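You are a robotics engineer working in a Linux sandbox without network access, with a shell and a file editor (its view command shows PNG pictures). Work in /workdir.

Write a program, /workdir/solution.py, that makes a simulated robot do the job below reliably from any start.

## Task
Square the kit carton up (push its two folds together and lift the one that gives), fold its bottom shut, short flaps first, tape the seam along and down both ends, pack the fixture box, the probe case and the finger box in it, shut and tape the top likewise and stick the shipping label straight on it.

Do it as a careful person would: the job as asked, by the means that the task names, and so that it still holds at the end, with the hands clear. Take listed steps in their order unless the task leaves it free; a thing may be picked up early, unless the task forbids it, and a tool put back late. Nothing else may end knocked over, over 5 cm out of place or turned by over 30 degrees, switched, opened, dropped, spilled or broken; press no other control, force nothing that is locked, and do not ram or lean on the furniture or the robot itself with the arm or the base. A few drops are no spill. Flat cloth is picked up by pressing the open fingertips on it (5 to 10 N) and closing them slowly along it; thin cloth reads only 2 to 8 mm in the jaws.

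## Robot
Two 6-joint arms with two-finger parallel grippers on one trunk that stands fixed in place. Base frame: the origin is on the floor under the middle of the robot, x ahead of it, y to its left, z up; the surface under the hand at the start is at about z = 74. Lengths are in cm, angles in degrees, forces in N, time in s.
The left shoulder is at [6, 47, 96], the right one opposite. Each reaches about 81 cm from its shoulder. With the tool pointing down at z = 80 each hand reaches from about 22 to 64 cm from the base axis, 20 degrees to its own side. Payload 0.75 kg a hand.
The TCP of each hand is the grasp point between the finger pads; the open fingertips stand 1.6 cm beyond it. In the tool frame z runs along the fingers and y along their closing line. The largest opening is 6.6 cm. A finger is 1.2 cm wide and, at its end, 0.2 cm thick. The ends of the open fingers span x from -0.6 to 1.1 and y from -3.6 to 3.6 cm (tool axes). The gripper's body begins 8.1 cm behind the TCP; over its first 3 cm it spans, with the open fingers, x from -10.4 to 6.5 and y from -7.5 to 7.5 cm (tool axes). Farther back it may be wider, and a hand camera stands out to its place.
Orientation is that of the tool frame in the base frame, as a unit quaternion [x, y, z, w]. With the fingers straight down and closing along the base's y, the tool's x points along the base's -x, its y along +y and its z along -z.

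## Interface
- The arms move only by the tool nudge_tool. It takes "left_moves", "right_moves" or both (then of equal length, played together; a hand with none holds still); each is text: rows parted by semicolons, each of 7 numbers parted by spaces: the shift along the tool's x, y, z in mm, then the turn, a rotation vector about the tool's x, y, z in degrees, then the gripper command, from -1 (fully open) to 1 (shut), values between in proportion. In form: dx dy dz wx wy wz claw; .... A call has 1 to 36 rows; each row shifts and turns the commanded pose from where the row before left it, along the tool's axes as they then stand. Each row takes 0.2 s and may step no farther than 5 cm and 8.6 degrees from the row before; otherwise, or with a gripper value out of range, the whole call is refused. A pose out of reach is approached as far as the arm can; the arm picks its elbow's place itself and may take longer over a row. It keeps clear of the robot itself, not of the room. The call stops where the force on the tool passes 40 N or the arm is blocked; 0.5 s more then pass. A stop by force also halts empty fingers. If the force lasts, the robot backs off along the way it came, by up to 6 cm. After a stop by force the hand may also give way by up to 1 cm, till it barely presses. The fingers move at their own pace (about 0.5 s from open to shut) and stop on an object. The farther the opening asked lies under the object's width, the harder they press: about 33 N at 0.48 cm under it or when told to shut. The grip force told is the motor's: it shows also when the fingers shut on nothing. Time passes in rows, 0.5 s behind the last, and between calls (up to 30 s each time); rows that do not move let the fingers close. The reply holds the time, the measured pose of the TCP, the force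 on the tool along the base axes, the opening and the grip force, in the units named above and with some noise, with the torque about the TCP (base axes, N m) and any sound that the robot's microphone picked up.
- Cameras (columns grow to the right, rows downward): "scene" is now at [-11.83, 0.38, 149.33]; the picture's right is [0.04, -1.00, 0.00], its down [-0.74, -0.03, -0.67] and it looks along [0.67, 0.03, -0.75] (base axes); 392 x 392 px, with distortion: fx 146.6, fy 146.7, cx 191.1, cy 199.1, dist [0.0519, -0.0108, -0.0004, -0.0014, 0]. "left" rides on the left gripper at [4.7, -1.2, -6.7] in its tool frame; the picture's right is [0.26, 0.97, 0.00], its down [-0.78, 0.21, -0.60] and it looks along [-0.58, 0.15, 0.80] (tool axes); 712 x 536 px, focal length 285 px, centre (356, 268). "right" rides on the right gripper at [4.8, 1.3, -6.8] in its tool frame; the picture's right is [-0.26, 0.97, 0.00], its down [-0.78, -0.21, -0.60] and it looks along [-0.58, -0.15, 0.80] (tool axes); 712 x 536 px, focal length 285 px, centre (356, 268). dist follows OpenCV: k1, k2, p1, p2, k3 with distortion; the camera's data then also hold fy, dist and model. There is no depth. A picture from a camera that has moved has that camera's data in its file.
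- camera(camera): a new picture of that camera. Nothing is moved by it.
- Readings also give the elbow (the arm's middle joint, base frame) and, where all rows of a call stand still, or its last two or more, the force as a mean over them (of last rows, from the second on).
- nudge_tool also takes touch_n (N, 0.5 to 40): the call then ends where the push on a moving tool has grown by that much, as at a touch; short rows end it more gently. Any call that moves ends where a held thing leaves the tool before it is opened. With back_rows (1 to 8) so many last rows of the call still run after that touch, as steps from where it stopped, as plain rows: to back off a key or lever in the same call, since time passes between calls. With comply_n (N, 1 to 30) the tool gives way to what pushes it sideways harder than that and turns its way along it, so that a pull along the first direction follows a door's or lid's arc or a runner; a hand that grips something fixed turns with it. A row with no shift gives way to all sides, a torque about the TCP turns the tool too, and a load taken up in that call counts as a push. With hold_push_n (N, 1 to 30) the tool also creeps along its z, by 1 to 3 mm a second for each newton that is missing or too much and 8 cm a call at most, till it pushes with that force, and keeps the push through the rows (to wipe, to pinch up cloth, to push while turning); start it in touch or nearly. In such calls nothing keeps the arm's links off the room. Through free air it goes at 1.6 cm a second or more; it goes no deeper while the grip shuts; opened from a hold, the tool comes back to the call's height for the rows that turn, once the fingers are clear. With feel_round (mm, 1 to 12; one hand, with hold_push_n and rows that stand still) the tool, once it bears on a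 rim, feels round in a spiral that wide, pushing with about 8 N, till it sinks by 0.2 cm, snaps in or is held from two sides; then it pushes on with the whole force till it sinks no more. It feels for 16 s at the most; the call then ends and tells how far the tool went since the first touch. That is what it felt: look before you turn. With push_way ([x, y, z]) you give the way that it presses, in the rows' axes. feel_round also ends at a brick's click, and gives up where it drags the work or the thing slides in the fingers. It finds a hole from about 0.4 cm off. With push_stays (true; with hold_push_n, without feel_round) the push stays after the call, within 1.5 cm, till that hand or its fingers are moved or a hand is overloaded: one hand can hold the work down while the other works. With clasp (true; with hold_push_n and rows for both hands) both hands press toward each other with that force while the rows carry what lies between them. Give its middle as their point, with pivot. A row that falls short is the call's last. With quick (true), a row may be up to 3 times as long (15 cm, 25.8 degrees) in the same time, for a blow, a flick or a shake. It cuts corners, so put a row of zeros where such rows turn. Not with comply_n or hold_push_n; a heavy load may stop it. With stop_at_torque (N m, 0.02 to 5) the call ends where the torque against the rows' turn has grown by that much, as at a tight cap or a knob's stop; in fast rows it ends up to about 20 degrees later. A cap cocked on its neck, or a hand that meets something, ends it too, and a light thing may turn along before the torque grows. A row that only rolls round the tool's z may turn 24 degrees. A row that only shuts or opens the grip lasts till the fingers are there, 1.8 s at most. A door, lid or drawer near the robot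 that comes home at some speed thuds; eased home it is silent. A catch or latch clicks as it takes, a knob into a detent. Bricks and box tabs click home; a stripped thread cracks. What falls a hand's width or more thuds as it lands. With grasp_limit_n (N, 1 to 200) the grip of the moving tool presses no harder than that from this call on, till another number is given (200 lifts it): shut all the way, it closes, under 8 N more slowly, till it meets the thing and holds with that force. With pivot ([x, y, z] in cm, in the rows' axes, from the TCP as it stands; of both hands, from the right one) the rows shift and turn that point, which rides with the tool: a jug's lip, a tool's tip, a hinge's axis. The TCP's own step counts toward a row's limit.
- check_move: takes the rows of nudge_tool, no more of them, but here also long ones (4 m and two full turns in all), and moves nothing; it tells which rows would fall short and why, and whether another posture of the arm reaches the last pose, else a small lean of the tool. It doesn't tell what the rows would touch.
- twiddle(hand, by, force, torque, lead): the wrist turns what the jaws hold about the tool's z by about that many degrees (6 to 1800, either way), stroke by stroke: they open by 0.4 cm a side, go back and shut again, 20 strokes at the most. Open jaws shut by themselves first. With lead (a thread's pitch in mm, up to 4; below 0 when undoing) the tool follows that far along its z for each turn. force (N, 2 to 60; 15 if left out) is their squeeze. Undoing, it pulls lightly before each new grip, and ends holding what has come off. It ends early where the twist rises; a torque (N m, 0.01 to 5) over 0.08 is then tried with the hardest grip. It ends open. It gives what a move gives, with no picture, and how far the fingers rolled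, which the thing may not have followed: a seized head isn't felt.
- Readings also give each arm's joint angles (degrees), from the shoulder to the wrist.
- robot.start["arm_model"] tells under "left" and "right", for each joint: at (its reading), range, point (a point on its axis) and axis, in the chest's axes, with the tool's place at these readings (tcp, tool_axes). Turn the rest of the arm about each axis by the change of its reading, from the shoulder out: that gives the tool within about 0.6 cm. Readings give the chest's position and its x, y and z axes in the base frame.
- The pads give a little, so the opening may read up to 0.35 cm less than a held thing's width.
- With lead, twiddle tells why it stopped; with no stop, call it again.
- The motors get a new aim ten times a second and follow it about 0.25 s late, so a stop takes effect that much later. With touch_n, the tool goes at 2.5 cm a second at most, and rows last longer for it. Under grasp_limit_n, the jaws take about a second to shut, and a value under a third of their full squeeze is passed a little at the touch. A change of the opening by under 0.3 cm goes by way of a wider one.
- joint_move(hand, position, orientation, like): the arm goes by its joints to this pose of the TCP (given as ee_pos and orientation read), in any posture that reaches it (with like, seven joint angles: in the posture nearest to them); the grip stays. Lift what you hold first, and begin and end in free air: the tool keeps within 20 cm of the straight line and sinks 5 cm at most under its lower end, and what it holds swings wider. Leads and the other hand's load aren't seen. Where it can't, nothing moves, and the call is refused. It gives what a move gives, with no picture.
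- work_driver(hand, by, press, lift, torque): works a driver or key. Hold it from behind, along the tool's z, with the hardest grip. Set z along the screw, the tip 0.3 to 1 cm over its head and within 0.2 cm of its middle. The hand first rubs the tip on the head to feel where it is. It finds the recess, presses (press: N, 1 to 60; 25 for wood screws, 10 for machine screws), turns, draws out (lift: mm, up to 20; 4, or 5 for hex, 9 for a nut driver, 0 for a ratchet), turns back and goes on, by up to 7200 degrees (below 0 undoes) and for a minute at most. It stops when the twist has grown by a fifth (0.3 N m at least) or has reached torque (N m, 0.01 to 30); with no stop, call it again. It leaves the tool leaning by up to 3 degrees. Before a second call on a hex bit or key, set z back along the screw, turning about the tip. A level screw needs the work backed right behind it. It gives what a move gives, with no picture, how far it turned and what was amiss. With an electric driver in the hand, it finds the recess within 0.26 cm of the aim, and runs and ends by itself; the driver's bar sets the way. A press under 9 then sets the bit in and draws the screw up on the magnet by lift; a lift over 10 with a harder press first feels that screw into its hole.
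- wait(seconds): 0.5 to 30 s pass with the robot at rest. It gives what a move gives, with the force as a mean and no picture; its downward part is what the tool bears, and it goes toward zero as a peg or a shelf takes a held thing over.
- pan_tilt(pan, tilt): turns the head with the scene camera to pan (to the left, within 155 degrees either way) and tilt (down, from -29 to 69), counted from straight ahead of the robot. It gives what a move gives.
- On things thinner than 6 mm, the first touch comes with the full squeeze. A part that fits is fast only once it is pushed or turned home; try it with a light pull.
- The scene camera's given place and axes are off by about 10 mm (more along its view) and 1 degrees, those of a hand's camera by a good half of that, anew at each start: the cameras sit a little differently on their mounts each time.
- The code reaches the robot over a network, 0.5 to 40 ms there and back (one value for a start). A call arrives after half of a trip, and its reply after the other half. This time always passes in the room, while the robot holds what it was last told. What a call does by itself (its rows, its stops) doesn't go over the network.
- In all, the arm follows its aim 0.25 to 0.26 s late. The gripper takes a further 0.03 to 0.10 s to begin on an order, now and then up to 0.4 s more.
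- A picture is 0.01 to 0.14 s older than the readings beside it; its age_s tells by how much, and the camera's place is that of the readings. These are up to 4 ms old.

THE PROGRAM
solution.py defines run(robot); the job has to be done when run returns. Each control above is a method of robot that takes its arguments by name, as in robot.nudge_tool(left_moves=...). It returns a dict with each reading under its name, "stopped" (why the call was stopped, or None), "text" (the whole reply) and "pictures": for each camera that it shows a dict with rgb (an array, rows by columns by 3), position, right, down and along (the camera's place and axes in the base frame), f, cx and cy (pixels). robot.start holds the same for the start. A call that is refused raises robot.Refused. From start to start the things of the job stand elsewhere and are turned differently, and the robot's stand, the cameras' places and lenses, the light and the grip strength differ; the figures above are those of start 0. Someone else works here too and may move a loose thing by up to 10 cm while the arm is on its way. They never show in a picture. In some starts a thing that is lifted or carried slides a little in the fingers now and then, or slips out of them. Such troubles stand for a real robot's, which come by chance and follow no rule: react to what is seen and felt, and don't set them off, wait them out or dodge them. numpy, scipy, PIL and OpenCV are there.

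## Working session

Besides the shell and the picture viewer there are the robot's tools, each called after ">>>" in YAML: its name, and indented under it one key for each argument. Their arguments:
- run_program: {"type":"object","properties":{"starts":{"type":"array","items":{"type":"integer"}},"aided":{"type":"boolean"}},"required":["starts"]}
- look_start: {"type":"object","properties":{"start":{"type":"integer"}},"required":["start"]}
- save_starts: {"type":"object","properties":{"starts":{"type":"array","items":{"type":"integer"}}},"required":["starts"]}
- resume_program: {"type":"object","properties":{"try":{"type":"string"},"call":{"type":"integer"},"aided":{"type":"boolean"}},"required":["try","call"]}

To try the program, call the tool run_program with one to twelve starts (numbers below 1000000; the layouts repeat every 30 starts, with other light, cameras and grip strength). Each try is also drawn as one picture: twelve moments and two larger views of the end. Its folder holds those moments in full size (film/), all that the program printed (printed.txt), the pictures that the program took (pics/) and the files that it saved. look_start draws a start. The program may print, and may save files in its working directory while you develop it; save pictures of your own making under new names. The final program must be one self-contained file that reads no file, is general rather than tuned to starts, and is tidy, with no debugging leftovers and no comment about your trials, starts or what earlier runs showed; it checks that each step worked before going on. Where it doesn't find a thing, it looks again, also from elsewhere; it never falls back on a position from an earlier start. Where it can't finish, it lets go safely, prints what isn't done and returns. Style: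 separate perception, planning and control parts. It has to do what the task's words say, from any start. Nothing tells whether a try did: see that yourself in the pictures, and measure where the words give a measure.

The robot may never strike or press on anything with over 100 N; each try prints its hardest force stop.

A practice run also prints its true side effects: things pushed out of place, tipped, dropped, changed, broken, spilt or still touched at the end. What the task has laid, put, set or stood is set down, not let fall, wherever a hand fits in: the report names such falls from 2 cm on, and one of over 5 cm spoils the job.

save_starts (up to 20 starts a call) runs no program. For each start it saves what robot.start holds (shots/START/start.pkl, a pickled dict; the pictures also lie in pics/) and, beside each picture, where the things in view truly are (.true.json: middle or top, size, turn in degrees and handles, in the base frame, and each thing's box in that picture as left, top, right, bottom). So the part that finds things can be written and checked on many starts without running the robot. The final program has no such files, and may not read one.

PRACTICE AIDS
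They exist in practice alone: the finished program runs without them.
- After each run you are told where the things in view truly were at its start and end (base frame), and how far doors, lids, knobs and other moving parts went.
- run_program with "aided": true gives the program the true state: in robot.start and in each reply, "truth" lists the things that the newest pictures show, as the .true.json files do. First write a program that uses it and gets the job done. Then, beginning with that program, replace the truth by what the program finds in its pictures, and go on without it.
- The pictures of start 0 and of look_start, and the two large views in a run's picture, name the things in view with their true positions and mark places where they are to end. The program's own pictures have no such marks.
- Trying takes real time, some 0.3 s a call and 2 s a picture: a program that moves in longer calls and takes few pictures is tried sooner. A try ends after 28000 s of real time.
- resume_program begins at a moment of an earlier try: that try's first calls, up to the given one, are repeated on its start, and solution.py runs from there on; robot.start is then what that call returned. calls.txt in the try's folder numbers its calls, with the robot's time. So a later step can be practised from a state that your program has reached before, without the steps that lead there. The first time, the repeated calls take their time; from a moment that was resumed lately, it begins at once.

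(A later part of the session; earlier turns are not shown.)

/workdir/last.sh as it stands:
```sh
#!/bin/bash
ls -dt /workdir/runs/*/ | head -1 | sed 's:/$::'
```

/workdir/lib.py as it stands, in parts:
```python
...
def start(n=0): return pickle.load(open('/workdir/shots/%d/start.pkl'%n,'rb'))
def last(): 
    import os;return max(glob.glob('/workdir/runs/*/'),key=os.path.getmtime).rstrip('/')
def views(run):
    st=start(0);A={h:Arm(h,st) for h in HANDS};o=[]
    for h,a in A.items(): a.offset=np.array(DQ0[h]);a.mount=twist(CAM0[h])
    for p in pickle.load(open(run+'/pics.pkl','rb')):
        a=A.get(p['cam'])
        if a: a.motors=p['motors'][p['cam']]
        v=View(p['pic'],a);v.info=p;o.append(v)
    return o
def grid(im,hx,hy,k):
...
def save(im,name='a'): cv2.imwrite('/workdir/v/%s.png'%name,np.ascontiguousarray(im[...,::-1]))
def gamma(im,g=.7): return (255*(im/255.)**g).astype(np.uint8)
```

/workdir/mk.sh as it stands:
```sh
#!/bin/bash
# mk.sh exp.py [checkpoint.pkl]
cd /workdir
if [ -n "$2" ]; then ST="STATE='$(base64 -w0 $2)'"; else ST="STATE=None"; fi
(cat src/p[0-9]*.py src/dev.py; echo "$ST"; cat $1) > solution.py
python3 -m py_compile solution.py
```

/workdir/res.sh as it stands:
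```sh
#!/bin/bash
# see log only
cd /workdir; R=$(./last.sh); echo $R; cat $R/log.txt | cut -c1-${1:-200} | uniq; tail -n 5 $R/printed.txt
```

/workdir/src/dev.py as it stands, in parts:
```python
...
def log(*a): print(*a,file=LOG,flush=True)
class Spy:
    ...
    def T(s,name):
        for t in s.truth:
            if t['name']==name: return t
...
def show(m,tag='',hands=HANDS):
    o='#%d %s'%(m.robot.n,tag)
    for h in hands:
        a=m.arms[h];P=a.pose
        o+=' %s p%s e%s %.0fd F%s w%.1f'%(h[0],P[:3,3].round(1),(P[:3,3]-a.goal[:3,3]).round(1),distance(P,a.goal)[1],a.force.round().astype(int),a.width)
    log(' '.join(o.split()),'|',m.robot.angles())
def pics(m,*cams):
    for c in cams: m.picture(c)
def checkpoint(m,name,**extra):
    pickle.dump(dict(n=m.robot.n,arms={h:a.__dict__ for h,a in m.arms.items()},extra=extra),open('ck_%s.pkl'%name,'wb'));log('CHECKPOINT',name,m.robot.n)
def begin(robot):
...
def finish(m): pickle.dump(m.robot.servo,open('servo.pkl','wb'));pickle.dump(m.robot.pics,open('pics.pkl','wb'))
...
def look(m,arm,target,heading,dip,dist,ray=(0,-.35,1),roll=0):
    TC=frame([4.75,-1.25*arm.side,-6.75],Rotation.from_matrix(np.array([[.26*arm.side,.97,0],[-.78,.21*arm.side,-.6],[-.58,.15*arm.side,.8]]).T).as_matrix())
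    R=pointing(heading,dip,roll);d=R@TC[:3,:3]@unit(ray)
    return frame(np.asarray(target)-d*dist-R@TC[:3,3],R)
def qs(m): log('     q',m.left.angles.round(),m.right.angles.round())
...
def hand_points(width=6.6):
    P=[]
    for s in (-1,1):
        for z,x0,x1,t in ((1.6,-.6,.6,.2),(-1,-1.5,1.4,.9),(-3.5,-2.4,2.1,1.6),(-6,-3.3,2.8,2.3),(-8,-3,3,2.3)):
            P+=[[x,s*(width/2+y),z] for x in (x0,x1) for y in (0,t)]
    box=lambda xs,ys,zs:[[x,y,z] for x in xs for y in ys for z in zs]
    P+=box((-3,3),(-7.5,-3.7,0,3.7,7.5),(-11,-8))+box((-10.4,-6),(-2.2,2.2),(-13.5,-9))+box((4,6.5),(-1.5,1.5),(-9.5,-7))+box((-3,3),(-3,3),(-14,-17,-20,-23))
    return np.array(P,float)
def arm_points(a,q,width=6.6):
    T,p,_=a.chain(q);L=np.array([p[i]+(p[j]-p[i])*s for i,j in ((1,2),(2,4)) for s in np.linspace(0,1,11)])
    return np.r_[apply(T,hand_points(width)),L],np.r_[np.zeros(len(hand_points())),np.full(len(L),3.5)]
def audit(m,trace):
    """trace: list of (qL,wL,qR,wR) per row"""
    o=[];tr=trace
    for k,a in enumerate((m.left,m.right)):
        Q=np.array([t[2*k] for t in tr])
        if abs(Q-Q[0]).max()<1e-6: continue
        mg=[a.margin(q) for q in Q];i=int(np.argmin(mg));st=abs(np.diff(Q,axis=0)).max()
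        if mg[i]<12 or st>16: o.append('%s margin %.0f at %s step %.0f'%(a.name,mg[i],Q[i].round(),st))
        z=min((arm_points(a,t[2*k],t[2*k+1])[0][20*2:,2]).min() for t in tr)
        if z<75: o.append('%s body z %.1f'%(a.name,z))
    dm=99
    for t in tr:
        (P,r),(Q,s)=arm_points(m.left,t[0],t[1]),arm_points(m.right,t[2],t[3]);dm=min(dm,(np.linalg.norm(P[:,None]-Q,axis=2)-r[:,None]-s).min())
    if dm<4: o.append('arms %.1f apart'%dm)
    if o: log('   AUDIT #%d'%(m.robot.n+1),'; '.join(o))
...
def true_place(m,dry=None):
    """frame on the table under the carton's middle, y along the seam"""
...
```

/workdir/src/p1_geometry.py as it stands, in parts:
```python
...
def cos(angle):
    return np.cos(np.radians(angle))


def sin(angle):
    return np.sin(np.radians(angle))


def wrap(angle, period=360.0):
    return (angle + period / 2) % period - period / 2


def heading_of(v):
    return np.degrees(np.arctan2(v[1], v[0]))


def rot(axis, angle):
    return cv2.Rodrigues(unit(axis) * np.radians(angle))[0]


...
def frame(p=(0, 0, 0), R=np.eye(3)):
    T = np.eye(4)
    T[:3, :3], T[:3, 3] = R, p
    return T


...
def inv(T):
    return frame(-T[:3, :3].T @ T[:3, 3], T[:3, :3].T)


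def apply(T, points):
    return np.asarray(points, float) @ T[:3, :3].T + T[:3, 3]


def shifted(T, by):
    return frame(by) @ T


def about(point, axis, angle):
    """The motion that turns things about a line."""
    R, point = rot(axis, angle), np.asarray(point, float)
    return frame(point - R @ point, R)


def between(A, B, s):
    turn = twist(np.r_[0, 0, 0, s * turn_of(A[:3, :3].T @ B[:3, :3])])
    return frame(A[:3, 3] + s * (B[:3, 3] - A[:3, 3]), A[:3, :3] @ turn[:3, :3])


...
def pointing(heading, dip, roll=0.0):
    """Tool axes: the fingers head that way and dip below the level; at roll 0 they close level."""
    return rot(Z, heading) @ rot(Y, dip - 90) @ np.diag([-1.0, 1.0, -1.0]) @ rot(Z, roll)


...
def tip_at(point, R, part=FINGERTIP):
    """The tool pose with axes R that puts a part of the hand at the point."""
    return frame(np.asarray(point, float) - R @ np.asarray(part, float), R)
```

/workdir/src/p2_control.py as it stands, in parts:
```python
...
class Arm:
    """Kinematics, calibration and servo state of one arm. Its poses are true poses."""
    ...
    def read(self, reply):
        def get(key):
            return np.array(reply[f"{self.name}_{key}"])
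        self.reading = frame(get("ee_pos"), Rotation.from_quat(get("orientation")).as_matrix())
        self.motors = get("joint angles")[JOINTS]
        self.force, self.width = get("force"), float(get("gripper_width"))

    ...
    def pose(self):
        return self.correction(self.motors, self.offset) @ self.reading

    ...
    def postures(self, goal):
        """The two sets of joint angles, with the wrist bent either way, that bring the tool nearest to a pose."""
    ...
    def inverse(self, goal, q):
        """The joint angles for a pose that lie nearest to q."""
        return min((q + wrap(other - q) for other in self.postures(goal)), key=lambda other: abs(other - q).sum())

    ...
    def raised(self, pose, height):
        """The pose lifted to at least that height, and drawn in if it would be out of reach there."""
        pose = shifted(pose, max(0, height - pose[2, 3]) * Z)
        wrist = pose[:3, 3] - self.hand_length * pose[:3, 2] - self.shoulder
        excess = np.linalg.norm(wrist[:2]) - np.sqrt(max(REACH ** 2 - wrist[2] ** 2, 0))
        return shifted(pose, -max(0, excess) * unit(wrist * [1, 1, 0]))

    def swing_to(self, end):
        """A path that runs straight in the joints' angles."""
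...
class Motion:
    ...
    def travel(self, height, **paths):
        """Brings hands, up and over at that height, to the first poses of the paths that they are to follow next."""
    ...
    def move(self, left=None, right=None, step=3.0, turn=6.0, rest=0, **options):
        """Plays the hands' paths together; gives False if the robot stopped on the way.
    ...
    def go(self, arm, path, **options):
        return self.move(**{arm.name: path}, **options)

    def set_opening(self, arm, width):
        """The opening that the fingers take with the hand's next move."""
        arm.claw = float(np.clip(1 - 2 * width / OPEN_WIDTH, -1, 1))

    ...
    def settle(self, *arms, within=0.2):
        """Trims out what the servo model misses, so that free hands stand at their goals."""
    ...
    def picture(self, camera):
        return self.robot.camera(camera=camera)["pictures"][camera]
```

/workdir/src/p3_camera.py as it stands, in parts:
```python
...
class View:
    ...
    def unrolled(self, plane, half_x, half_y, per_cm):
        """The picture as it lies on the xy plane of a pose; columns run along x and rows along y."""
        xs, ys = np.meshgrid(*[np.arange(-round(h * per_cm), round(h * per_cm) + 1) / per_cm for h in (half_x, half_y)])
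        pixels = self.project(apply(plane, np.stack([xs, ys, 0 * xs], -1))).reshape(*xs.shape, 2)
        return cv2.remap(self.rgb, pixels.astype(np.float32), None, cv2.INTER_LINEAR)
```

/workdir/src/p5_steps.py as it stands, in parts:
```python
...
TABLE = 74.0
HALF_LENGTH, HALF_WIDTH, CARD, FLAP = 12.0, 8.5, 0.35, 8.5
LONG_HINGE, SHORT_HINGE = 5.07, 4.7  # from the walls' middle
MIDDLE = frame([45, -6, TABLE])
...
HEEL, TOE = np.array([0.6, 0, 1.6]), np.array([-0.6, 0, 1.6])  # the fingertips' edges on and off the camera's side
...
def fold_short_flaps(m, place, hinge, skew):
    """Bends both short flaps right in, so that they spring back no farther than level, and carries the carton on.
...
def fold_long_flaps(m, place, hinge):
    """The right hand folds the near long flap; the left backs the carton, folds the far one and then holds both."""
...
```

>>> run_program:
  starts: [0]
  aided: true

```text
start 0: the program ran to its end; ended at 92 s after 90 calls; force stops 0; side effects: none; picture: runs/039_start0/film.png
truly, at the start (base frame, cm): kit carton middle [48.0, 3.5, 74.2], turned -90.0 degrees; fixture box middle [37.5, 27.2, 76.2], turned -162.0 degrees; kit carton inside top [43.5, 3.5, 82.8], turned -90.0 degrees; probe case middle [48.6, 27.9, 75.4], turned -80.0 degrees; finger box middle [35.8, -29.9, 75.7], turned -81.0 degrees; shipping label middle [60.7, 31.7, 81.5], turned -107.0 degrees; kit carton back bottom flap middle [38.6, -13.5, 75.2], turned to 0.0 degrees (shut 90.0, open 0.0); kit carton back wall middle [48.0, -13.5, 75.2], turned to 178.0 degrees (shut 90.0, open 0.0); kit carton front bottom flap middle [38.6, 3.5, 74.2], turned to 0.0 degrees (shut 90.0, open 0.0); kit carton left bottom flap middle [39.0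, 7.0, 74.9], turned to 0.0 degrees (shut 90.0, open 0.0); kit carton left wall middle [48.0, 7.0, 74.9], turned to 2.0 degrees (shut 90.0, open 0.0); kit carton back top flap middle [57.4, -13.5, 75.2], turned to 0.0 degrees (shut 90.0, open 0.0); label feeder middle [63.2, 30.9, 77.7], turned -107.0 degrees; kit carton left top flap middle [57.0, 7.0, 74.9], turned to 0.0 degrees (shut 90.0, open 0.0); kit carton front top flap middle [57.4, 3.5, 74.2], turned to 0.0 degrees (shut 90.0, open 0.0); red tape gun middle [51.6, -42.4, 76.9], turned 26.0 degrees
truly, at the end (base frame, cm): kit carton middle [48.0, 3.5, 74.2], turned -90.0 degrees; fixture box middle [37.5, 27.2, 76.2], turned -162.0 degrees; kit carton inside top [43.5, 3.5, 82.8], turned -90.0 degrees; probe case middle [48.6, 27.9, 75.4], turned -80.0 degrees; finger box middle [35.8, -29.9, 75.7], turned -81.0 degrees; shipping label middle [60.7, 31.7, 81.5], turned -107.0 degrees; red tape gun middle [53.7, -42.5, 76.9], turned 25.0 degrees; kit carton right wall middle [48.0, -17.0, 74.5], turned to 2.0 degrees (shut 90.0, open 0.0); kit carton left bottom flap middle [39.0, 7.0, 74.9], turned to 0.0 degrees (shut 90.0, open 0.0); kit carton right top flap middle [57.0, -17.0, 74.5], turned to -0.0 degrees (shut 90.0, open 0.0); kit carton left wall middle [48.0, 7.0, 74.9], turned to 2.0 degrees (shut 90.0, open 0.0); kit carton front bottom flap middle [38.6, 3.5, 74.2], turned to 0.0 degrees (shut 90.0, open 0.0); kit carton back wall middle [48.0, -13.5, 75.2], turned to 178.0 degrees (shut 90.0, open 0.0); kit carton back top flap middle [57.4, -13.5, 75.2], turned to 0.0 degrees (shut 90.0, open 0.0); label feeder middle [63.2, 30.9, 77.7], turned -107.0 degrees; kit carton back bottom flap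 middle [38.6, -13.5, 75.2], turned to 0.0 degrees (shut 90.0, open 0.0)
truly, parts that move: kit carton back bottom flap turns from 90 (shut) to 0 (open) degrees: 0 at the start, 0 to 0 on the way, 0 at the end; kit carton back wall turns from 90 (shut) to 0 (open) degrees: 178 at the start, 178 to 178 on the way, 178 at the end; kit carton front bottom flap turns from 90 (shut) to 0 (open) degrees: 0 at the start, 0 to 0 on the way, 0 at the end; kit carton left bottom flap turns from 90 (shut) to 0 (open) degrees: 0 at the start, 0 to 0 on the way, 0 at the end; kit carton left wall turns from 90 (shut) to 0 (open) degrees: 2 at the start, 2 to 2 on the way, 2 at the end; kit carton back top flap turns from 90 (shut) to 0 (open) degrees: 0 at the start, 0 to 0 on the way, 0 at the end; kit carton left top flap turns from 90 (shut) to 0 (open) degrees: 0 at the start, 0 to 0 on the way, 0 at the end; kit carton front top flap turns from 90 (shut) to 0 (open) degrees: 0 at the start, 0 to 0 on the way, 0 at the end
```

```bash
cd /workdir; ./res.sh 250
```

```text
/workdir/runs/039_start0
-4.3 0 75 w 2.2 [(200, 32.6, 5)]
-4.3 0 90 w 2.2 [(200, 33.0, 0), (28, 32.8, 0), (24, 20.1, 6)]
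-4.3 0.6 90 w 2.17 [(200, 33.1, 0), (28, 32.8, 0), (24, 19.7, 6)]
-4.3 -0.9 90 w 2.18 [(200, 33.1, 3), (28, 33.4, 3), (24, 20.0, 3), (20, 21.0, 3), (17, 16.1, 3), (14, 13.0, 7)]
   AUDIT #71 right margin 18 at [ -5.  22. 119.  50.  18. -73.] step 21
-3.9 0 60 w 2.19 [(200, 33.0, 6)]
-4.3 -0.8 65 w 2.18 [(200, 32.8, 4)]
```

```bash
cd /workdir; python3 - <<'E'
import cv2,glob
im=cv2.imread('runs/037_start0/pics/120_left.png')[::-1,::-1]
a=cv2.resize(im[0:240,340:560],None,fx=4,fy=4,interpolation=cv2.INTER_CUBIC)
cv2.imwrite('v/a.png',a)
E
grep -l "gun" src/e[2-9].py; ls runs/01[0-3]*/pics runs/02[4-9]*/pics | head -90
```

```text
src/e6.py
src/e7.py
src/e8.py
runs/010_start0/pics:
000_left.json
000_left.png
000_right.json
000_right.png
000_scene.json
000_scene.png
012_right.json
012_right.png
013_left.json
013_left.png
023_right.json
023_right.png
024_left.json
024_left.png
025_scene.json
025_scene.png

runs/011_start0/pics:
014_left.json
014_left.png
025_right.json
025_right.png
026_left.json
026_left.png

runs/012_start0/pics:
015_left.json
015_left.png
030_right.json
030_right.png
031_left.json
031_left.png

runs/013_start0/pics:
000_left.json
000_left.png
000_right.json
000_right.png
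000_scene.json
000_scene.png
012_right.json
012_right.png
013_left.json
013_left.png

runs/024_start0/pics:
000_left.json
000_left.png
000_right.json
000_right.png
000_scene.json
000_scene.png

runs/025_start0/pics:
000_left.json
000_left.png
000_right.json
000_right.png
000_scene.json
000_scene.png
009_right.json
009_right.png
017_right.json
017_right.png
018_left.json
018_left.png
019_scene.json
019_scene.png

runs/026_start0/pics:
020_scene.json
020_scene.png
023_left.json
023_left.png
030_left.json
030_left.png
031_right.json
031_right.png
032_scene.json
032_scene.png
038_left.json
038_left.png
041_left.json
041_left.png
042_scene.json
042_scene.png

runs/027_start0/pics:
021_scene.json
```

View /workdir/v/a.png

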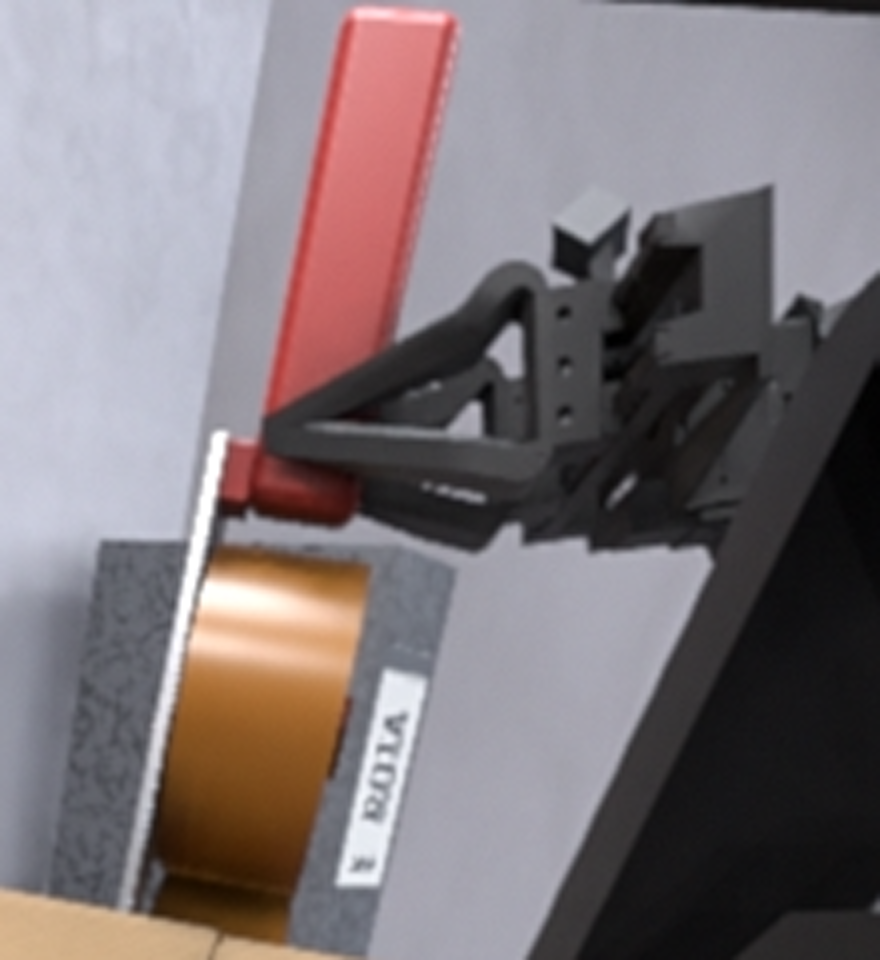

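```bash
cd /workdir; cat > /tmp/a.py <<'E'
from lib import *
import sys
G=frame([51.6,-42.4,74.3],rot(Z,26));o=[]
for run in ('025','026','027'):
  try: vs=views('runs/%s_start0'%run)
  except Exception as e: print(run,e);continue
  for v in vs:
    if v.info['cam']=='right':
        print(run,v.info['n'],apply(inv(G),v.pose[:3,3]))
        if run=='025': o.append(grid(gamma(v.unrolled(G,17,8,36)),17,8,36))
save(np.vstack(o))
E
PYTHONPATH=. python3 /tmp/a.py
```

```text
Traceback (most recent call last):
  File "/tmp/a.py", line 1, in <module>
    from lib import *
  File "/workdir/lib.py", line 2, in <module>
    for f in sorted(glob.glob('/workdir/src/p[0-9]*.py')): exec(compile(open(f).read(),f,'exec'),globals())
                                                           ~~~~^^^^^^^^^^^^^^^^^^^^^^^^^^^^^^^^^^^^^^^^^^^^
  File "/workdir/src/p1_geometry.py", line 1, in <module>
    import cv2
ModuleNotFoundError: No module named 'cv2'
```

View /workdir/v/a.png

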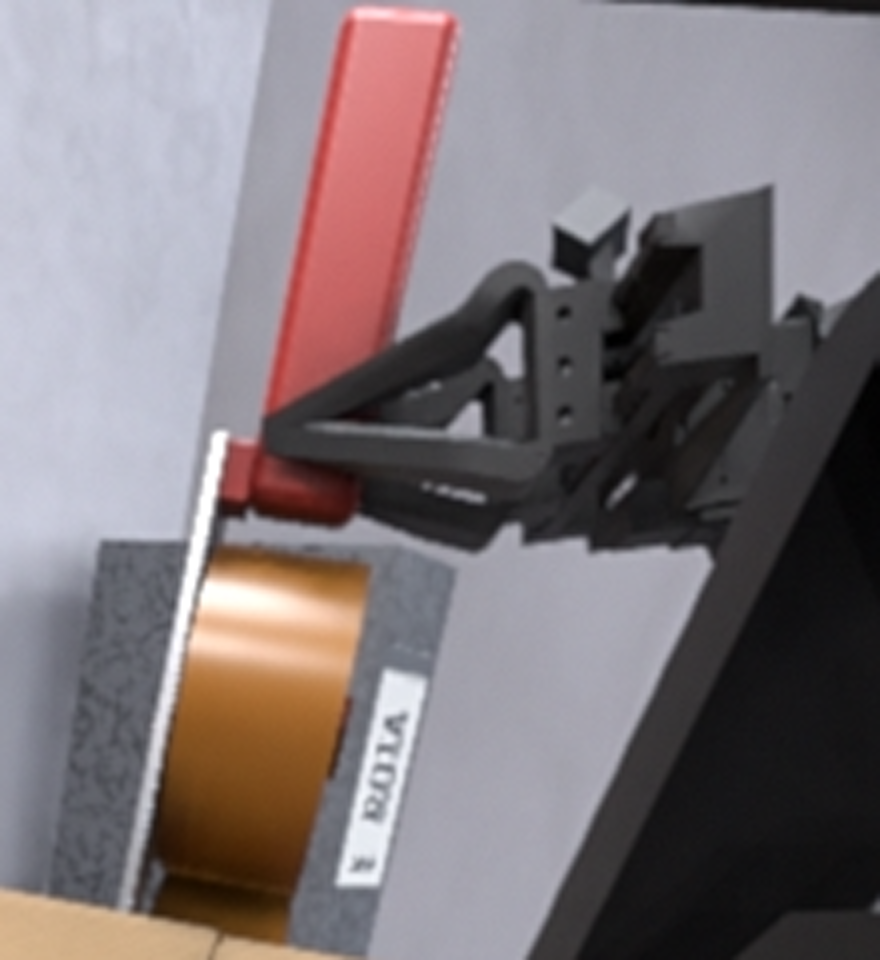

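```bash
cd /workdir; echo $PYTHONPATH; cat > py.sh <<'E'
#!/bin/bash
cd /workdir; PYTHONPATH=$PYTHONPATH:/workdir exec python3 "$@"
E
chmod +x py.sh; ./py.sh /tmp/a.py
```

```text
025 7 [-10.76  -0.42  11.85]
025 13 [ 2.29 25.49 34.46]
026 24 [ 9.53 39.92 26.88]
027 23 [10.58 42.76 29.29]
027 32 [ 8.4  45.18 25.58]
```

View /workdir/v/a.png

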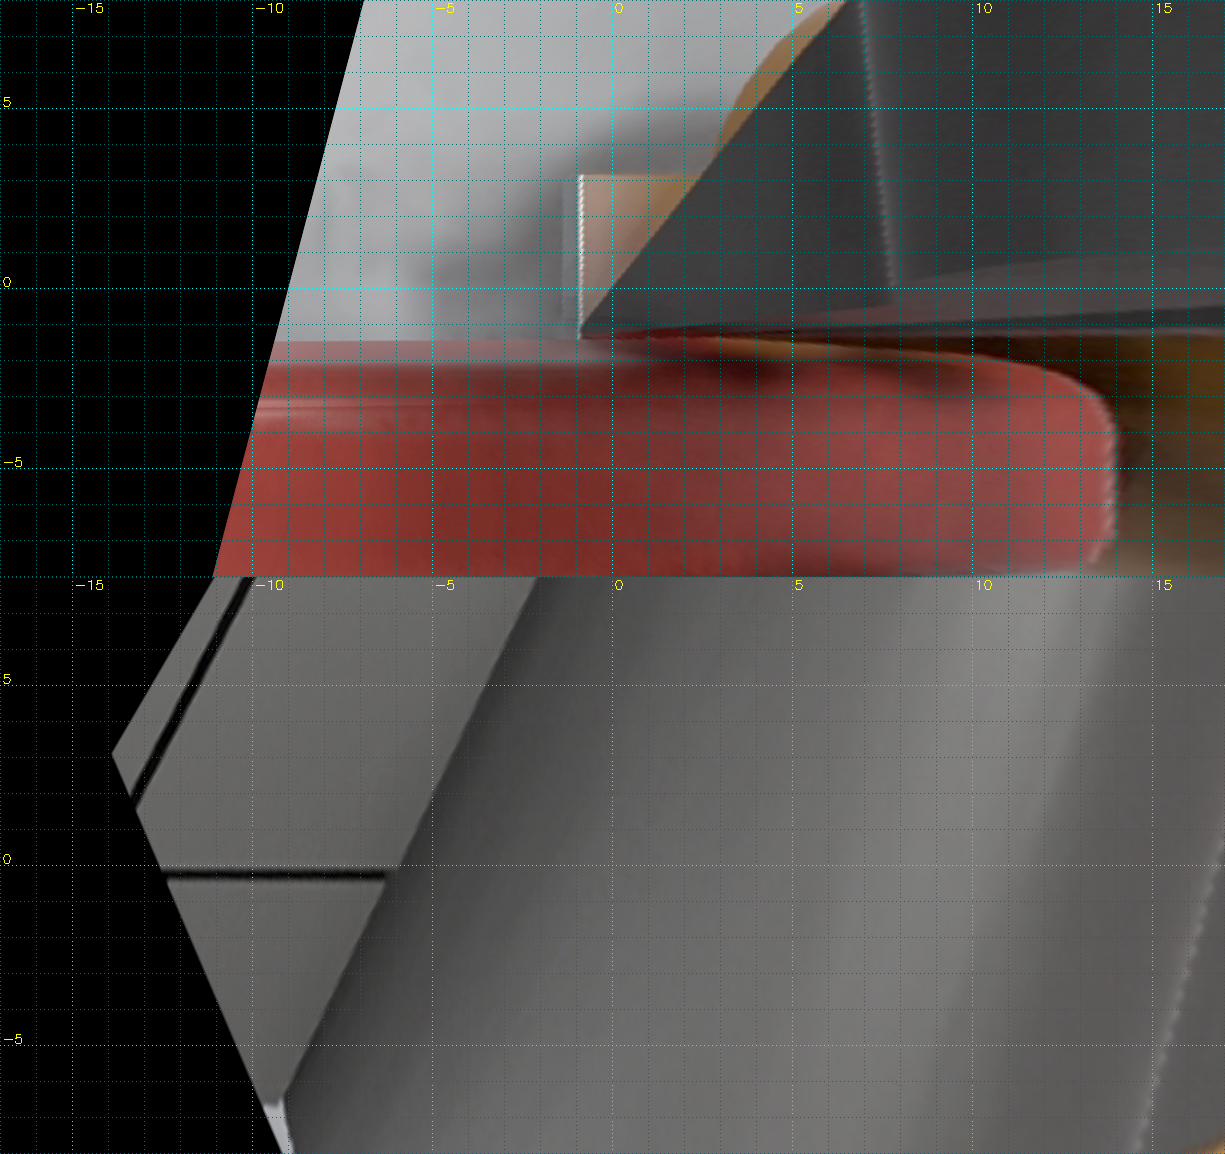

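```bash
cd /workdir; cat > src/e17.py <<'E'
def run(robot):
    m=begin(robot);L,R=m.left,m.right;m.robot.verbose='gun'
    def gun():
        m.picture('scene');t=m.robot.T('red tape gun') or dict(centre=[51.6,-42.4,76.9],yaw=26,tilt=0);return frame([*t['centre'][:2],76.9],rot(Z,t['yaw'])),t['tilt']
    G=gun()[0]
    m.travel(98,right=look(m,R,apply(G,[0,0,0]),26,55,24,(0,-.5,1)));m.picture('right')
    first=True
    for x,z,dip in ((-4.3,-1,90),(-3.8,-1,90),(-4.8,-1,90),(-5.4,-1,90),(-4.3,-1,97),(-4.3,-1,83),(-4.3,-1,90)):
        grip=frame([x,-1.65,z],pointing(0,dip));T=gun()[0]@grip;m.set_opening(R,3.6)
        if first: m.travel(98,right=[shifted(T,6*Z),T]);first=False
        m.go(R,shifted(T,4*Z),step=1.5);m.go(R,shifted(T,.6*Z),step=1);m.settle(R);m.go(R,(T,-5*Z),rest=1);m.grip(R,0,grasp_limit_n=200)
        g=apply(inv(gun()[0]),R.pose[:3,3])
        R.load=np.r_[3.3,apply(inv(grip),[2,0,0])]
        m.go(R,shifted(T,3*Z),step=.5,rest=1)
        o=[]
        for lim in (200,24,17,14,11):
            m.grip(R,0,grasp_limit_n=lim);t=gun()[1];o.append((lim,m.reply['right_grasp_force'],t))
            if t>6: break
        log(x,z,dip,g,'w',R.width,o)
        m.go(R,T,step=.5);R.load=np.zeros(4);m.grip(R,3.6,grasp_limit_n=200);m.go(R,shifted(T,4*Z),step=1.5)
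    finish(m)
E
./mk.sh src/e17.py
```

```text
(no output)
```

>>> resume_program:
  try: "039_start0"
  call: 2
  aided: true

```text
start 0: the program ran to its end; ended at 106 s after 100 calls; force stops 0; side effects: none; picture: runs/040_start0/film.png
truly, at the start (base frame, cm): kit carton middle [48.0, 3.5, 74.2], turned -90.0 degrees; fixture box middle [37.5, 27.2, 76.2], turned -162.0 degrees; kit carton inside top [43.5, 3.5, 82.8], turned -90.0 degrees; probe case middle [48.6, 27.9, 75.4], turned -80.0 degrees; finger box middle [35.8, -29.9, 75.7], turned -81.0 degrees; shipping label middle [60.7, 31.7, 81.5], turned -107.0 degrees; kit carton back bottom flap middle [38.6, -13.5, 75.2], turned to 0.0 degrees (shut 90.0, open 0.0); kit carton back wall middle [48.0, -13.5, 75.2], turned to 178.0 degrees (shut 90.0, open 0.0); kit carton front bottom flap middle [38.6, 3.5, 74.2], turned to 0.0 degrees (shut 90.0, open 0.0); kit carton left bottom flap middle [39.0, 7.0, 74.9], turned to 0.0 degrees (shut 90.0, open 0.0); kit carton left wall middle [48.0, 7.0, 74.9], turned to 2.0 degrees (shut 90.0, open 0.0); kit carton back top flap middle [57.4, -13.5, 75.2], turned to 0.0 degrees (shut 90.0, open 0.0); label feeder middle [63.2, 30.9, 77.7], turned -107.0 degrees; kit carton left top flap middle [57.0, 7.0, 74.9], turned to 0.0 degrees (shut 90.0, open 0.0); kit carton front top flap middle [57.4, 3.5, 74.2], turned to 0.0 degrees (shut 90.0, open 0.0); red tape gun middle [51.6, -42.4, 76.9], turned 26.0 degrees
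truly, at the end (base frame, cm): kit carton middle [48.0, 3.5, 74.2], turned -90.0 degrees; fixture box middle [37.5, 27.2, 76.2], turned -162.0 degrees; kit carton inside top [43.5, 3.5, 82.8], turned -90.0 degrees; probe case middle [48.6, 27.9, 75.4], turned -80.0 degrees; finger box middle [35.8, -29.9, 75.7], turned -81.0 degrees; shipping label middle [60.7, 31.7, 81.5], turned -107.0 degrees; red tape gun middle [56.5, -41.0, 76.9], turned 24.0 degrees; kit carton left bottom flap middle [39.0, 7.0, 74.9], turned to 0.0 degrees (shut 90.0, open 0.0); kit carton back top flap middle [57.4, -13.5, 75.2], turned to 0.0 degrees (shut 90.0, open 0.0); kit carton back wall middle [48.0, -13.5, 75.2], turned to 178.0 degrees (shut 90.0, open 0.0); kit carton left wall middle [48.0, 7.0, 74.9], turned to 2.0 degrees (shut 90.0, open 0.0); kit carton front bottom flap middle [38.6, 3.5, 74.2], turned to 0.0 degrees (shut 90.0, open 0.0); label feeder middle [63.2, 30.9, 77.7], turned -107.0 degrees; kit carton back bottom flap middle [38.6, -13.5, 75.2], turned to 0.0 degrees (shut 90.0, open 0.0); kit carton left top flap middle [57.0, 7.0, 74.9], turned to 0.0 degrees (shut 90.0, open 0.0); box file middle [85.5, -60.0, 92.0], turned -90.0 degrees
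truly, parts that move: kit carton back bottom flap turns from 90 (shut) to 0 (open) degrees: 0 at the start, 0 to 0 on the way, 0 at the end; kit carton back wall turns from 90 (shut) to 0 (open) degrees: 178 at the start, 178 to 178 on the way, 178 at the end; kit carton front bottom flap turns from 90 (shut) to 0 (open) degrees: 0 at the start, 0 to 0 on the way, 0 at the end; kit carton left bottom flap turns from 90 (shut) to 0 (open) degrees: 0 at the start, 0 to 0 on the way, 0 at the end; kit carton left wall turns from 90 (shut) to 0 (open) degrees: 2 at the start, 2 to 2 on the way, 2 at the end; kit carton back top flap turns from 90 (shut) to 0 (open) degrees: 0 at the start, 0 to 0 on the way, 0 at the end; kit carton left top flap turns from 90 (shut) to 0 (open) degrees: 0 at the start, 0 to 0 on the way, 0 at the end; kit carton front top flap turns from 90 (shut) to 0 (open) degrees: 0 at the start, 0 to 0 on the way, 0 at the end
```

```bash
cd /workdir; ./res.sh 250; cat > /tmp/a.py <<'E'
from lib import *
G=frame([51.6,-42.4,74.3],rot(Z,26));o=[]
for v in views(last()):
    if v.info['cam']=='right':
        print(apply(inv(G),v.pose[:3,3]));o.append(grid(gamma(v.unrolled(G,19,9,30)),19,9,30))
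save(np.vstack(o))
E
./py.sh /tmp/a.py
```

```text
/workdir/runs/040_start0
-4.3 -1 90 [-4.71 -1.76 -1.33] w 1.97 [(200, 32.8, 11)]
-3.8 -1 90 [-4.14 -1.75 -0.95] w 2.16 [(200, 33.5, 8)]
-4.8 -1 90 [-5.1  -1.77 -1.34] w 1.96 [(200, 33.3, 11)]
-5.4 -1 90 [-5.31 -1.7  -1.33] w 1.94 [(200, 32.6, 0), (24, 19.5, 12)]
-4.3 -1 97 [-4.84 -1.75 -1.34] w 1.95 [(200, 33.1, 10)]
-4.3 -1 83 [-4.23 -1.74 -0.97] w 2.17 [(200, 32.8, 8)]
-4.3 -1 90 [-4.71 -1.78 -1.34] w 1.98 [(200, 32.9, 10)]
[-17.12   0.95  19.61]
```

View /workdir/v/a.png

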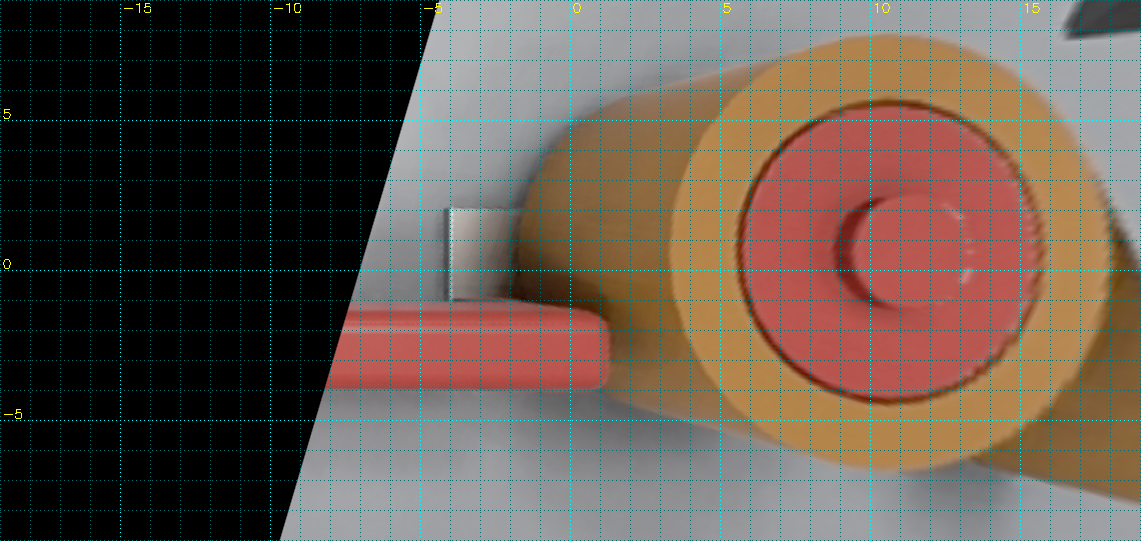

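```bash
cd /workdir
cat > src/p6_tape.py <<'E'


# The gun's frame: x to the nose, z along the roll's axle. It is held across the handle, next to the roll.
GUN_GRIP = frame([-4.6, -1.65, 0], pointing(0, 90))
GUN_WEIGHT, GUN_MASS_CENTRE = 3.3, np.array([2.0, 0, 0])
ROLLER, ROLLER_RADIUS = np.array([13.9, -5.1, 0]), 1.2
ROLL_RIM, PLATE_EDGE = np.array([3.3, 6.2, -2.4]), np.array([3.3, 2.1, -2.9])
TAB, TAPE_PULL = 5.0, 4.0


def tipping_path(arm, gun):
    """Hand poses that roll the lying gun up on its rim; lifted flat, it would swivel in the jaws."""
    spot = apply(gun, ROLL_RIM)
    turn = wrap(heading_of(spot - arm.shoulder) + 48 - heading_of(gun[:3, 0]))
    path = []
    for share in np.linspace(0, 1, 9):
        pose = tip_at(spot, rot(Z, share * turn) @ gun[:3, :3] @ rot(X, -65 * share), ROLL_RIM)
        path.append(shifted(pose, (TABLE - apply(pose, [ROLL_RIM, PLATE_EDGE])[:, 2].min()) * Z) @ GUN_GRIP)
    return path


def gun_hand(place, grip, y, z, tilt):
    """The hand's pose with the roller's axle at y, z over the seam; at a tilt under 90 the handle leans ahead."""
    return place @ tip_at([0, y, z], rot(X, tilt - 90) @ np.array([-Z, -Y, -X]).T, ROLLER) @ grip


def tape_path(place, grip, top):
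    """Waypoints of the gun's hand: up the first end and along most of the seam, and the rest down the other end."""
    def at(y, z, slope, tilt, press, pull=TAPE_PULL, gap=0.0):
        normal, ahead = np.array([0, sin(slope), cos(slope)]), np.array([0, cos(slope), -sin(slope)])
        _, y, z = [0, y, z] + (ROLLER_RADIUS + gap) * normal
        return gun_hand(place, grip, y, z, tilt), place[:3, :3] @ (pull * ahead - press * normal)
    end = HALF_LENGTH + CARD
    first = [at(-end, top - TAB, -90, 85, 0, 0, 2), at(-end, top - TAB, -90, 85, 5, 0), at(-end, top - TAB + 0.5, -90, 85, 4),
             at(-end, top, -90, 85, 3), at(-end, top, -60, 88, 2, gap=0.2), at(-end, top, -30, 92, 2, gap=0.3),
             at(-end, top, 0, 96, 3), at(-end + 2, top, 0, 100, 7), at(1, top, 0, 100, 8)]
    rest = [at(end - 2, top, 0, 95, 8), at(end, top, 0, 90, 7), at(end, top, 30, 76, 5), at(end, top, 60, 60, 5),
            at(end, top, 90, 45, 5), at(end, top - TAB, 90, 45, 5)]
    return first, rest
E
cat > /tmp/g3.py <<'E'
from lib import *
import json
st=start(0);R=Arm('right',st);L=Arm('left',st)
def trace(a,q,path):
    Q=[q]
    for A,B in zip(path,path[1:]):
        for s in (.25,.5,.75,1): Q.append(a.inverse(between(A,B,s),Q[-1]))
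    return np.array(Q)
for yaw,c in ((15,(42,-8)),(20,(42,-8)),(25,(42,-8)),(20,(42,-6)),(25,(42,-6)),(25,(44,-6)),(21,(43.2,-3.7))):
  for H in (19,10.85):
    P=frame([*c,74],rot(Z,yaw));a,b=tape_path(P,GUN_GRIP,H);path=[w[0] for w in a+b]+[gun_hand(P,GUN_GRIP,14,H-5,70)]
    q=min(R.postures(path[0]),key=lambda q:q[3]);Q=trace(R,q,path)
    l=P@tip_at([7,10.5,H],pointing(-140,48),HEEL);ql=max(L.postures(l),key=L.margin)
    print(yaw,c,H,'mg %3.0f'%min(map(R.margin,Q)),'start',Q[0].round().astype(int),'min',Q.min(0)[2:].round().astype(int),'max',Q.max(0)[2:].round().astype(int),'L',ql.round().astype(int))
for x,y,w in ((43,-32,-10),(43,-44,-10),(61,-32,-10),(61,-44,35),(43,-32,35),(43,-44,35),(61,-32,35),(61,-44,-10),(51.6,-42.4,26)):
    p=tipping_path(R,frame([x,y,76.9],rot(Z,w)));q=max(R.postures(p[0]),key=lambda q:q[4]);Q=trace(R,q,p)
    print(x,y,w,'mg %3.0f'%min(map(R.margin,Q)),Q[0].round().astype(int),Q[-1].round().astype(int),'step',abs(np.diff(Q,axis=0)).max().round())
E
./py.sh /tmp/g3.py
```

```text
15 (42, -8) 19 mg  13 start [  39   -3  133 -146   46  -30] min [  33 -146   36 -136] max [133 -89  65 -26] L [ 33  53  37  42  91 -91]
15 (42, -8) 10.85 mg   7 start [  39   11  138 -153   62  -19] min [  43 -153   50 -122] max [138 -95  66 -11] L [  33   56   46   42   82 -100]
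20 (42, -8) 19 mg  17 start [  34   -1  132 -158   42  -21] min [  51 -158   31 -127] max [132 -94  62 -15] L [ 34  45  52  42  83 -92]
20 (42, -8) 10.85 mg  12 start [  34   12  136 -163   59  -14] min [  57 -163   47 -114] max [ 136 -100   63   -4] L [  34   50   58   44   74 -100]
25 (42, -8) 19 mg   3 start [  30    1  129 -172   40  -11] min [  63 -172   28 -120] max [129 -98  59  -1] L [ 34  39  62  43  75 -91]
25 (42, -8) 10.85 mg   1 start [  30   14  133 -174   57   -8] min [  68 -174   45 -107] max [ 133 -105   62    4] L [ 34  45  68  46  67 -99]
20 (42, -6) 19 mg  15 start [  38    1  129 -154   43  -25] min [  38 -154   32 -134] max [129 -91  61 -19] L [ 32  42  57  42  82 -95]
20 (42, -6) 10.85 mg   8 start [  38   14  133 -159   59  -16] min [  46 -159   47 -120] max [133 -97  63  -7] L [  32   47   63   44   74 -103]
25 (42, -6) 19 mg   8 start [  34    2  127 -167   40  -15] min [  54 -167   29 -125] max [127 -96  58  -7] L [ 32  37  67  43  75 -94]
25 (42, -6) 10.85 mg   5 start [  34   15  131 -170   56  -11] min [  60 -170   45 -111] max [ 131 -103   61    1] L [  32   43   72   46   67 -102]
25 (44, -6) 19 mg   6 start [  32    5  123 -169   39  -13] min [  52 -169   28 -125] max [123 -96  56  -3] L [ 31  41  59  43  78 -92]
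25 (44, -6) 10.85 mg   3 start [  32   17  127 -172   55  -10] min [  58 -172   43 -112] max [ 127 -103   59    3] L [  31   46   66   45   70 -101]
21 (43.2, -3.7) 19 mg  -4 start [  39    5  124 -153   42  -26] min [  11 -153   32 -149] max [124 -83  60 -20] L [ 29  41  60  42  82 -97]
21 (43.2, -3.7) 10.85 mg   1 start [  39   17  128 -159   56  -17] min [  31 -159   46 -128] max [128 -93  60  -8] L [  29   46   66   44   74 -105]
43 -32 -10 mg  36 [ 24  24 120   0  36  34] [  37   29  133 -119   56   73] step 6.0
43 -44 -10 mg  33 [  4  20 127   0  33  14] [  24   27  141 -120   59   79] step 5.0
61 -32 -10 mg  18 [16 48 72  0 60 26] [  26   45   94 -104   45   45] step 6.0
61 -44 35 mg  22 [ -1  48  72   0  60 -36] [  19   37  114 -113   49   59] step 5.0
43 -32 35 mg  34 [ 18  25 118   0  37 -17] [  44   27  141 -120   59   79] step 4.0
43 -44 35 mg  26 [ -2  23 122   0  35 -37] [  31   26  150 -121   63   86] step 6.0
61 -32 35 mg  20 [ 12  50  68   0  62 -23] [  30   40  105 -109   47   53] step 5.0
61 -44 -10 mg  23 [ 2 44 79  0 57 12] [  16   42  101 -107   46   51] step 6.0
51.6 -42.4 26 mg  35 [  1  32 103   0  45 -25] [  25   30  131 -118   55   72] step 5.0
```

```bash
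cd /workdir; sed -i 's/^TAPING_PLACE = .*/TAPING_PLACE = frame([41, -9, TABLE], rot(Z, 17))/' src/p5_steps.py
python3 - <<'E'
s=open('/workdir/src/dev.py').read()
s=s.replace("    return np.r_[apply(T,hand_points(width)),L],np.r_[np.zeros(len(hand_points())),np.full(len(L),3.5)]",
"""    Hp=hand_points(width)
    if a.load[0]>3: Hp=np.r_[Hp,apply(inv(GUN_GRIP),[[x,y,z] for x,y in ((15,-6),(15,-3),(11,-6),(7,-5.5),(3,-4.6),(8.7,1),(3.3,6.2),(-2,1),(-15,-2),(-9,-2)) for z in (-2.9,2.9)])]
    return np.r_[apply(T,Hp),L],np.r_[np.zeros(len(Hp)),np.full(len(L),3.5)]""")
s=s.replace("[0][20*2:,2]).min()","[0][20*2:20*2+52,2]).min()")
s+='''
def true_gun(m):
    m.picture('scene');t=m.robot.T('red tape gun') or dict(centre=[51.6,-42.4,76.9],yaw=26,tilt=0);return frame(t['centre'],rot(Z,t['yaw']))
def true_grip(m):
    if type(m.robot.robot).__name__=="Fake": return GUN_GRIP
    m.picture('scene');t=m.robot.T('red tape gun');G=m.right.pose@inv(GUN_GRIP)
    d=t['tilt']-np.degrees(np.arccos(G[2,2]));G=G@about(GUN_GRIP[:3,3],Y,d)
    e=apply(inv(G),t['centre']);log('   in hand: pivot %.1f'%d,'shift',e,'yaw',t['yaw'])
    return inv(G@frame(e))@m.right.pose
'''
open('/workdir/src/dev.py','w').write(s)
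E
cat > src/e18.py <<'E'
def run(robot):
    m=begin(robot);L,R=m.left,m.right
    m.move(shifted(L.goal,[0,5,0]),shifted(R.goal,[0,-5,0]))
    fold_short_flaps(m,true_place(m,MIDDLE),FLAP+LONG_HINGE+SHORT_HINGE,-2.5);show(m,'short')
    fold_long_flaps(m,true_place(m),FLAP+2*LONG_HINGE);show(m,'long');checkpoint(m,'o')
    m.robot.verbose='gun'
    P=true_place(m,frame([42,-8,74],rot(Z,20)));H=FLAP+2*LONG_HINGE+CARD;log(P[:2,3],heading_of(P[:3,0]))
    G=true_gun(m);tip=tipping_path(R,G);m.set_opening(R,4)
    m.travel(102,right=[shifted(tip[0],6*Z),tip[0]])
    m.go(R,tip[0],step=1);m.settle(R);m.grip(R,0)
    R.load=np.r_[GUN_WEIGHT,apply(inv(GUN_GRIP),GUN_MASS_CENTRE)];R.contact=apply(inv(GUN_GRIP),ROLLER)
    m.go(R,tip[1:],step=1.5,turn=4);show(m,'tipped',['right'])
    m.go(R,R.raised(R.goal,100),step=2,turn=3);show(m,'raised',['right'])
    q=min(R.postures(gun_hand(P,GUN_GRIP,-19,H+2,85)),key=lambda q:q[3])
    path=R.swing_to(q)
    for p in path[::4]:
        g=p@inv(GUN_GRIP);log('   ',apply(g,[[15,-5,0],[-15,-2,0],[3,6,0]]).round().tolist(),g[2,2].round(2))
    m.go(R,path,step=2,turn=5);m.settle(R);show(m,'up',['right']);qs(m)
    grip=true_grip(m);pics(m,'left')
    checkpoint(m,'t',grip=grip,P=P,G=G)
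    first,rest=tape_path(P,grip,H)
    m.go(R,first[0],step=1.5);m.settle(R);show(m,'ready',['right'])
    for i,w in enumerate(first[1:]): m.go(R,w,step=.5,turn=3);show(m,'f%d'%i,['right'])
    pics(m,'left','scene')
    checkpoint(m,'u',grip=grip,P=P,G=G)
    finish(m)
E
./mk.sh src/e18.py runs/031_start0/ck_g.pkl; python3 dry.py 0 v | tail -32
```

```text
    [[48.0, -22.0, 94.0], [51.0, -32.0, 123.0], [51.0, -35.0, 103.0]] 0.02
    [[48.0, -24.0, 94.0], [50.0, -29.0, 124.0], [52.0, -35.0, 105.0]] 0.0
   #69 !
   AUDIT #70 right margin 12 at [  27.  -11.  126. -163.   26.  -20.] step 2
   #70 !
#70 up r p[ 49.1 -27.6 113.7] e[-0. 0. -0.] 0d F[0 0 1] w0.0
     q [ 51.  23.  90.  27.  32. -41.] [  27.  -11.  126. -163.   26.  -20.]
   #71 !
CHECKPOINT t 71
   AUDIT #72 right margin 12 at [  27.  -11.  126. -163.   26.  -20.] step 3
   #72 !
#72 ready r p[ 47.9 -24.3 106.7] e[-0. 0. -0.] 0d F[0 0 1] w0.0
   #73 !
#73 f0 r p[ 47.3 -22.4 106.7] e[-0. -0. -0.] 0d F[0 0 1] w0.0
   #74 !
#74 f1 r p[ 47.3 -22.4 107.2] e[-0. -0. -0.] 0d F[0 0 1] w0.0
   #75 !
#75 f2 r p[ 47.3 -22.4 111.7] e[-0. -0. -0.] 0d F[0 0 1] w0.0
   #76 !
#76 f3 r p[ 47.6 -23.4 112.3] e[-0. 0. -0.] 0d F[0 0 1] w0.0
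   #77 !
#77 f4 r p[ 47.9 -24.2 112.6] e[-0. 0. -0.] 0d F[0 0 1] w0.0
   #78 !
#78 f5 r p[ 48.1 -24.6 112.2] e[-0. 0. -0.] 0d F[0 0 1] w0.0
   #79 !
#79 f6 r p[ 47.8 -23.9 111.8] e[-0. 0. -0.] 0d F[0 0 1] w0.0
   #80 !
#80 f7 r p[ 43.9 -13.3 111.8] e[-0. 0. -0.] 0d F[0 0 1] w0.0
   #81 !
   #82 !
CHECKPOINT u 82
```

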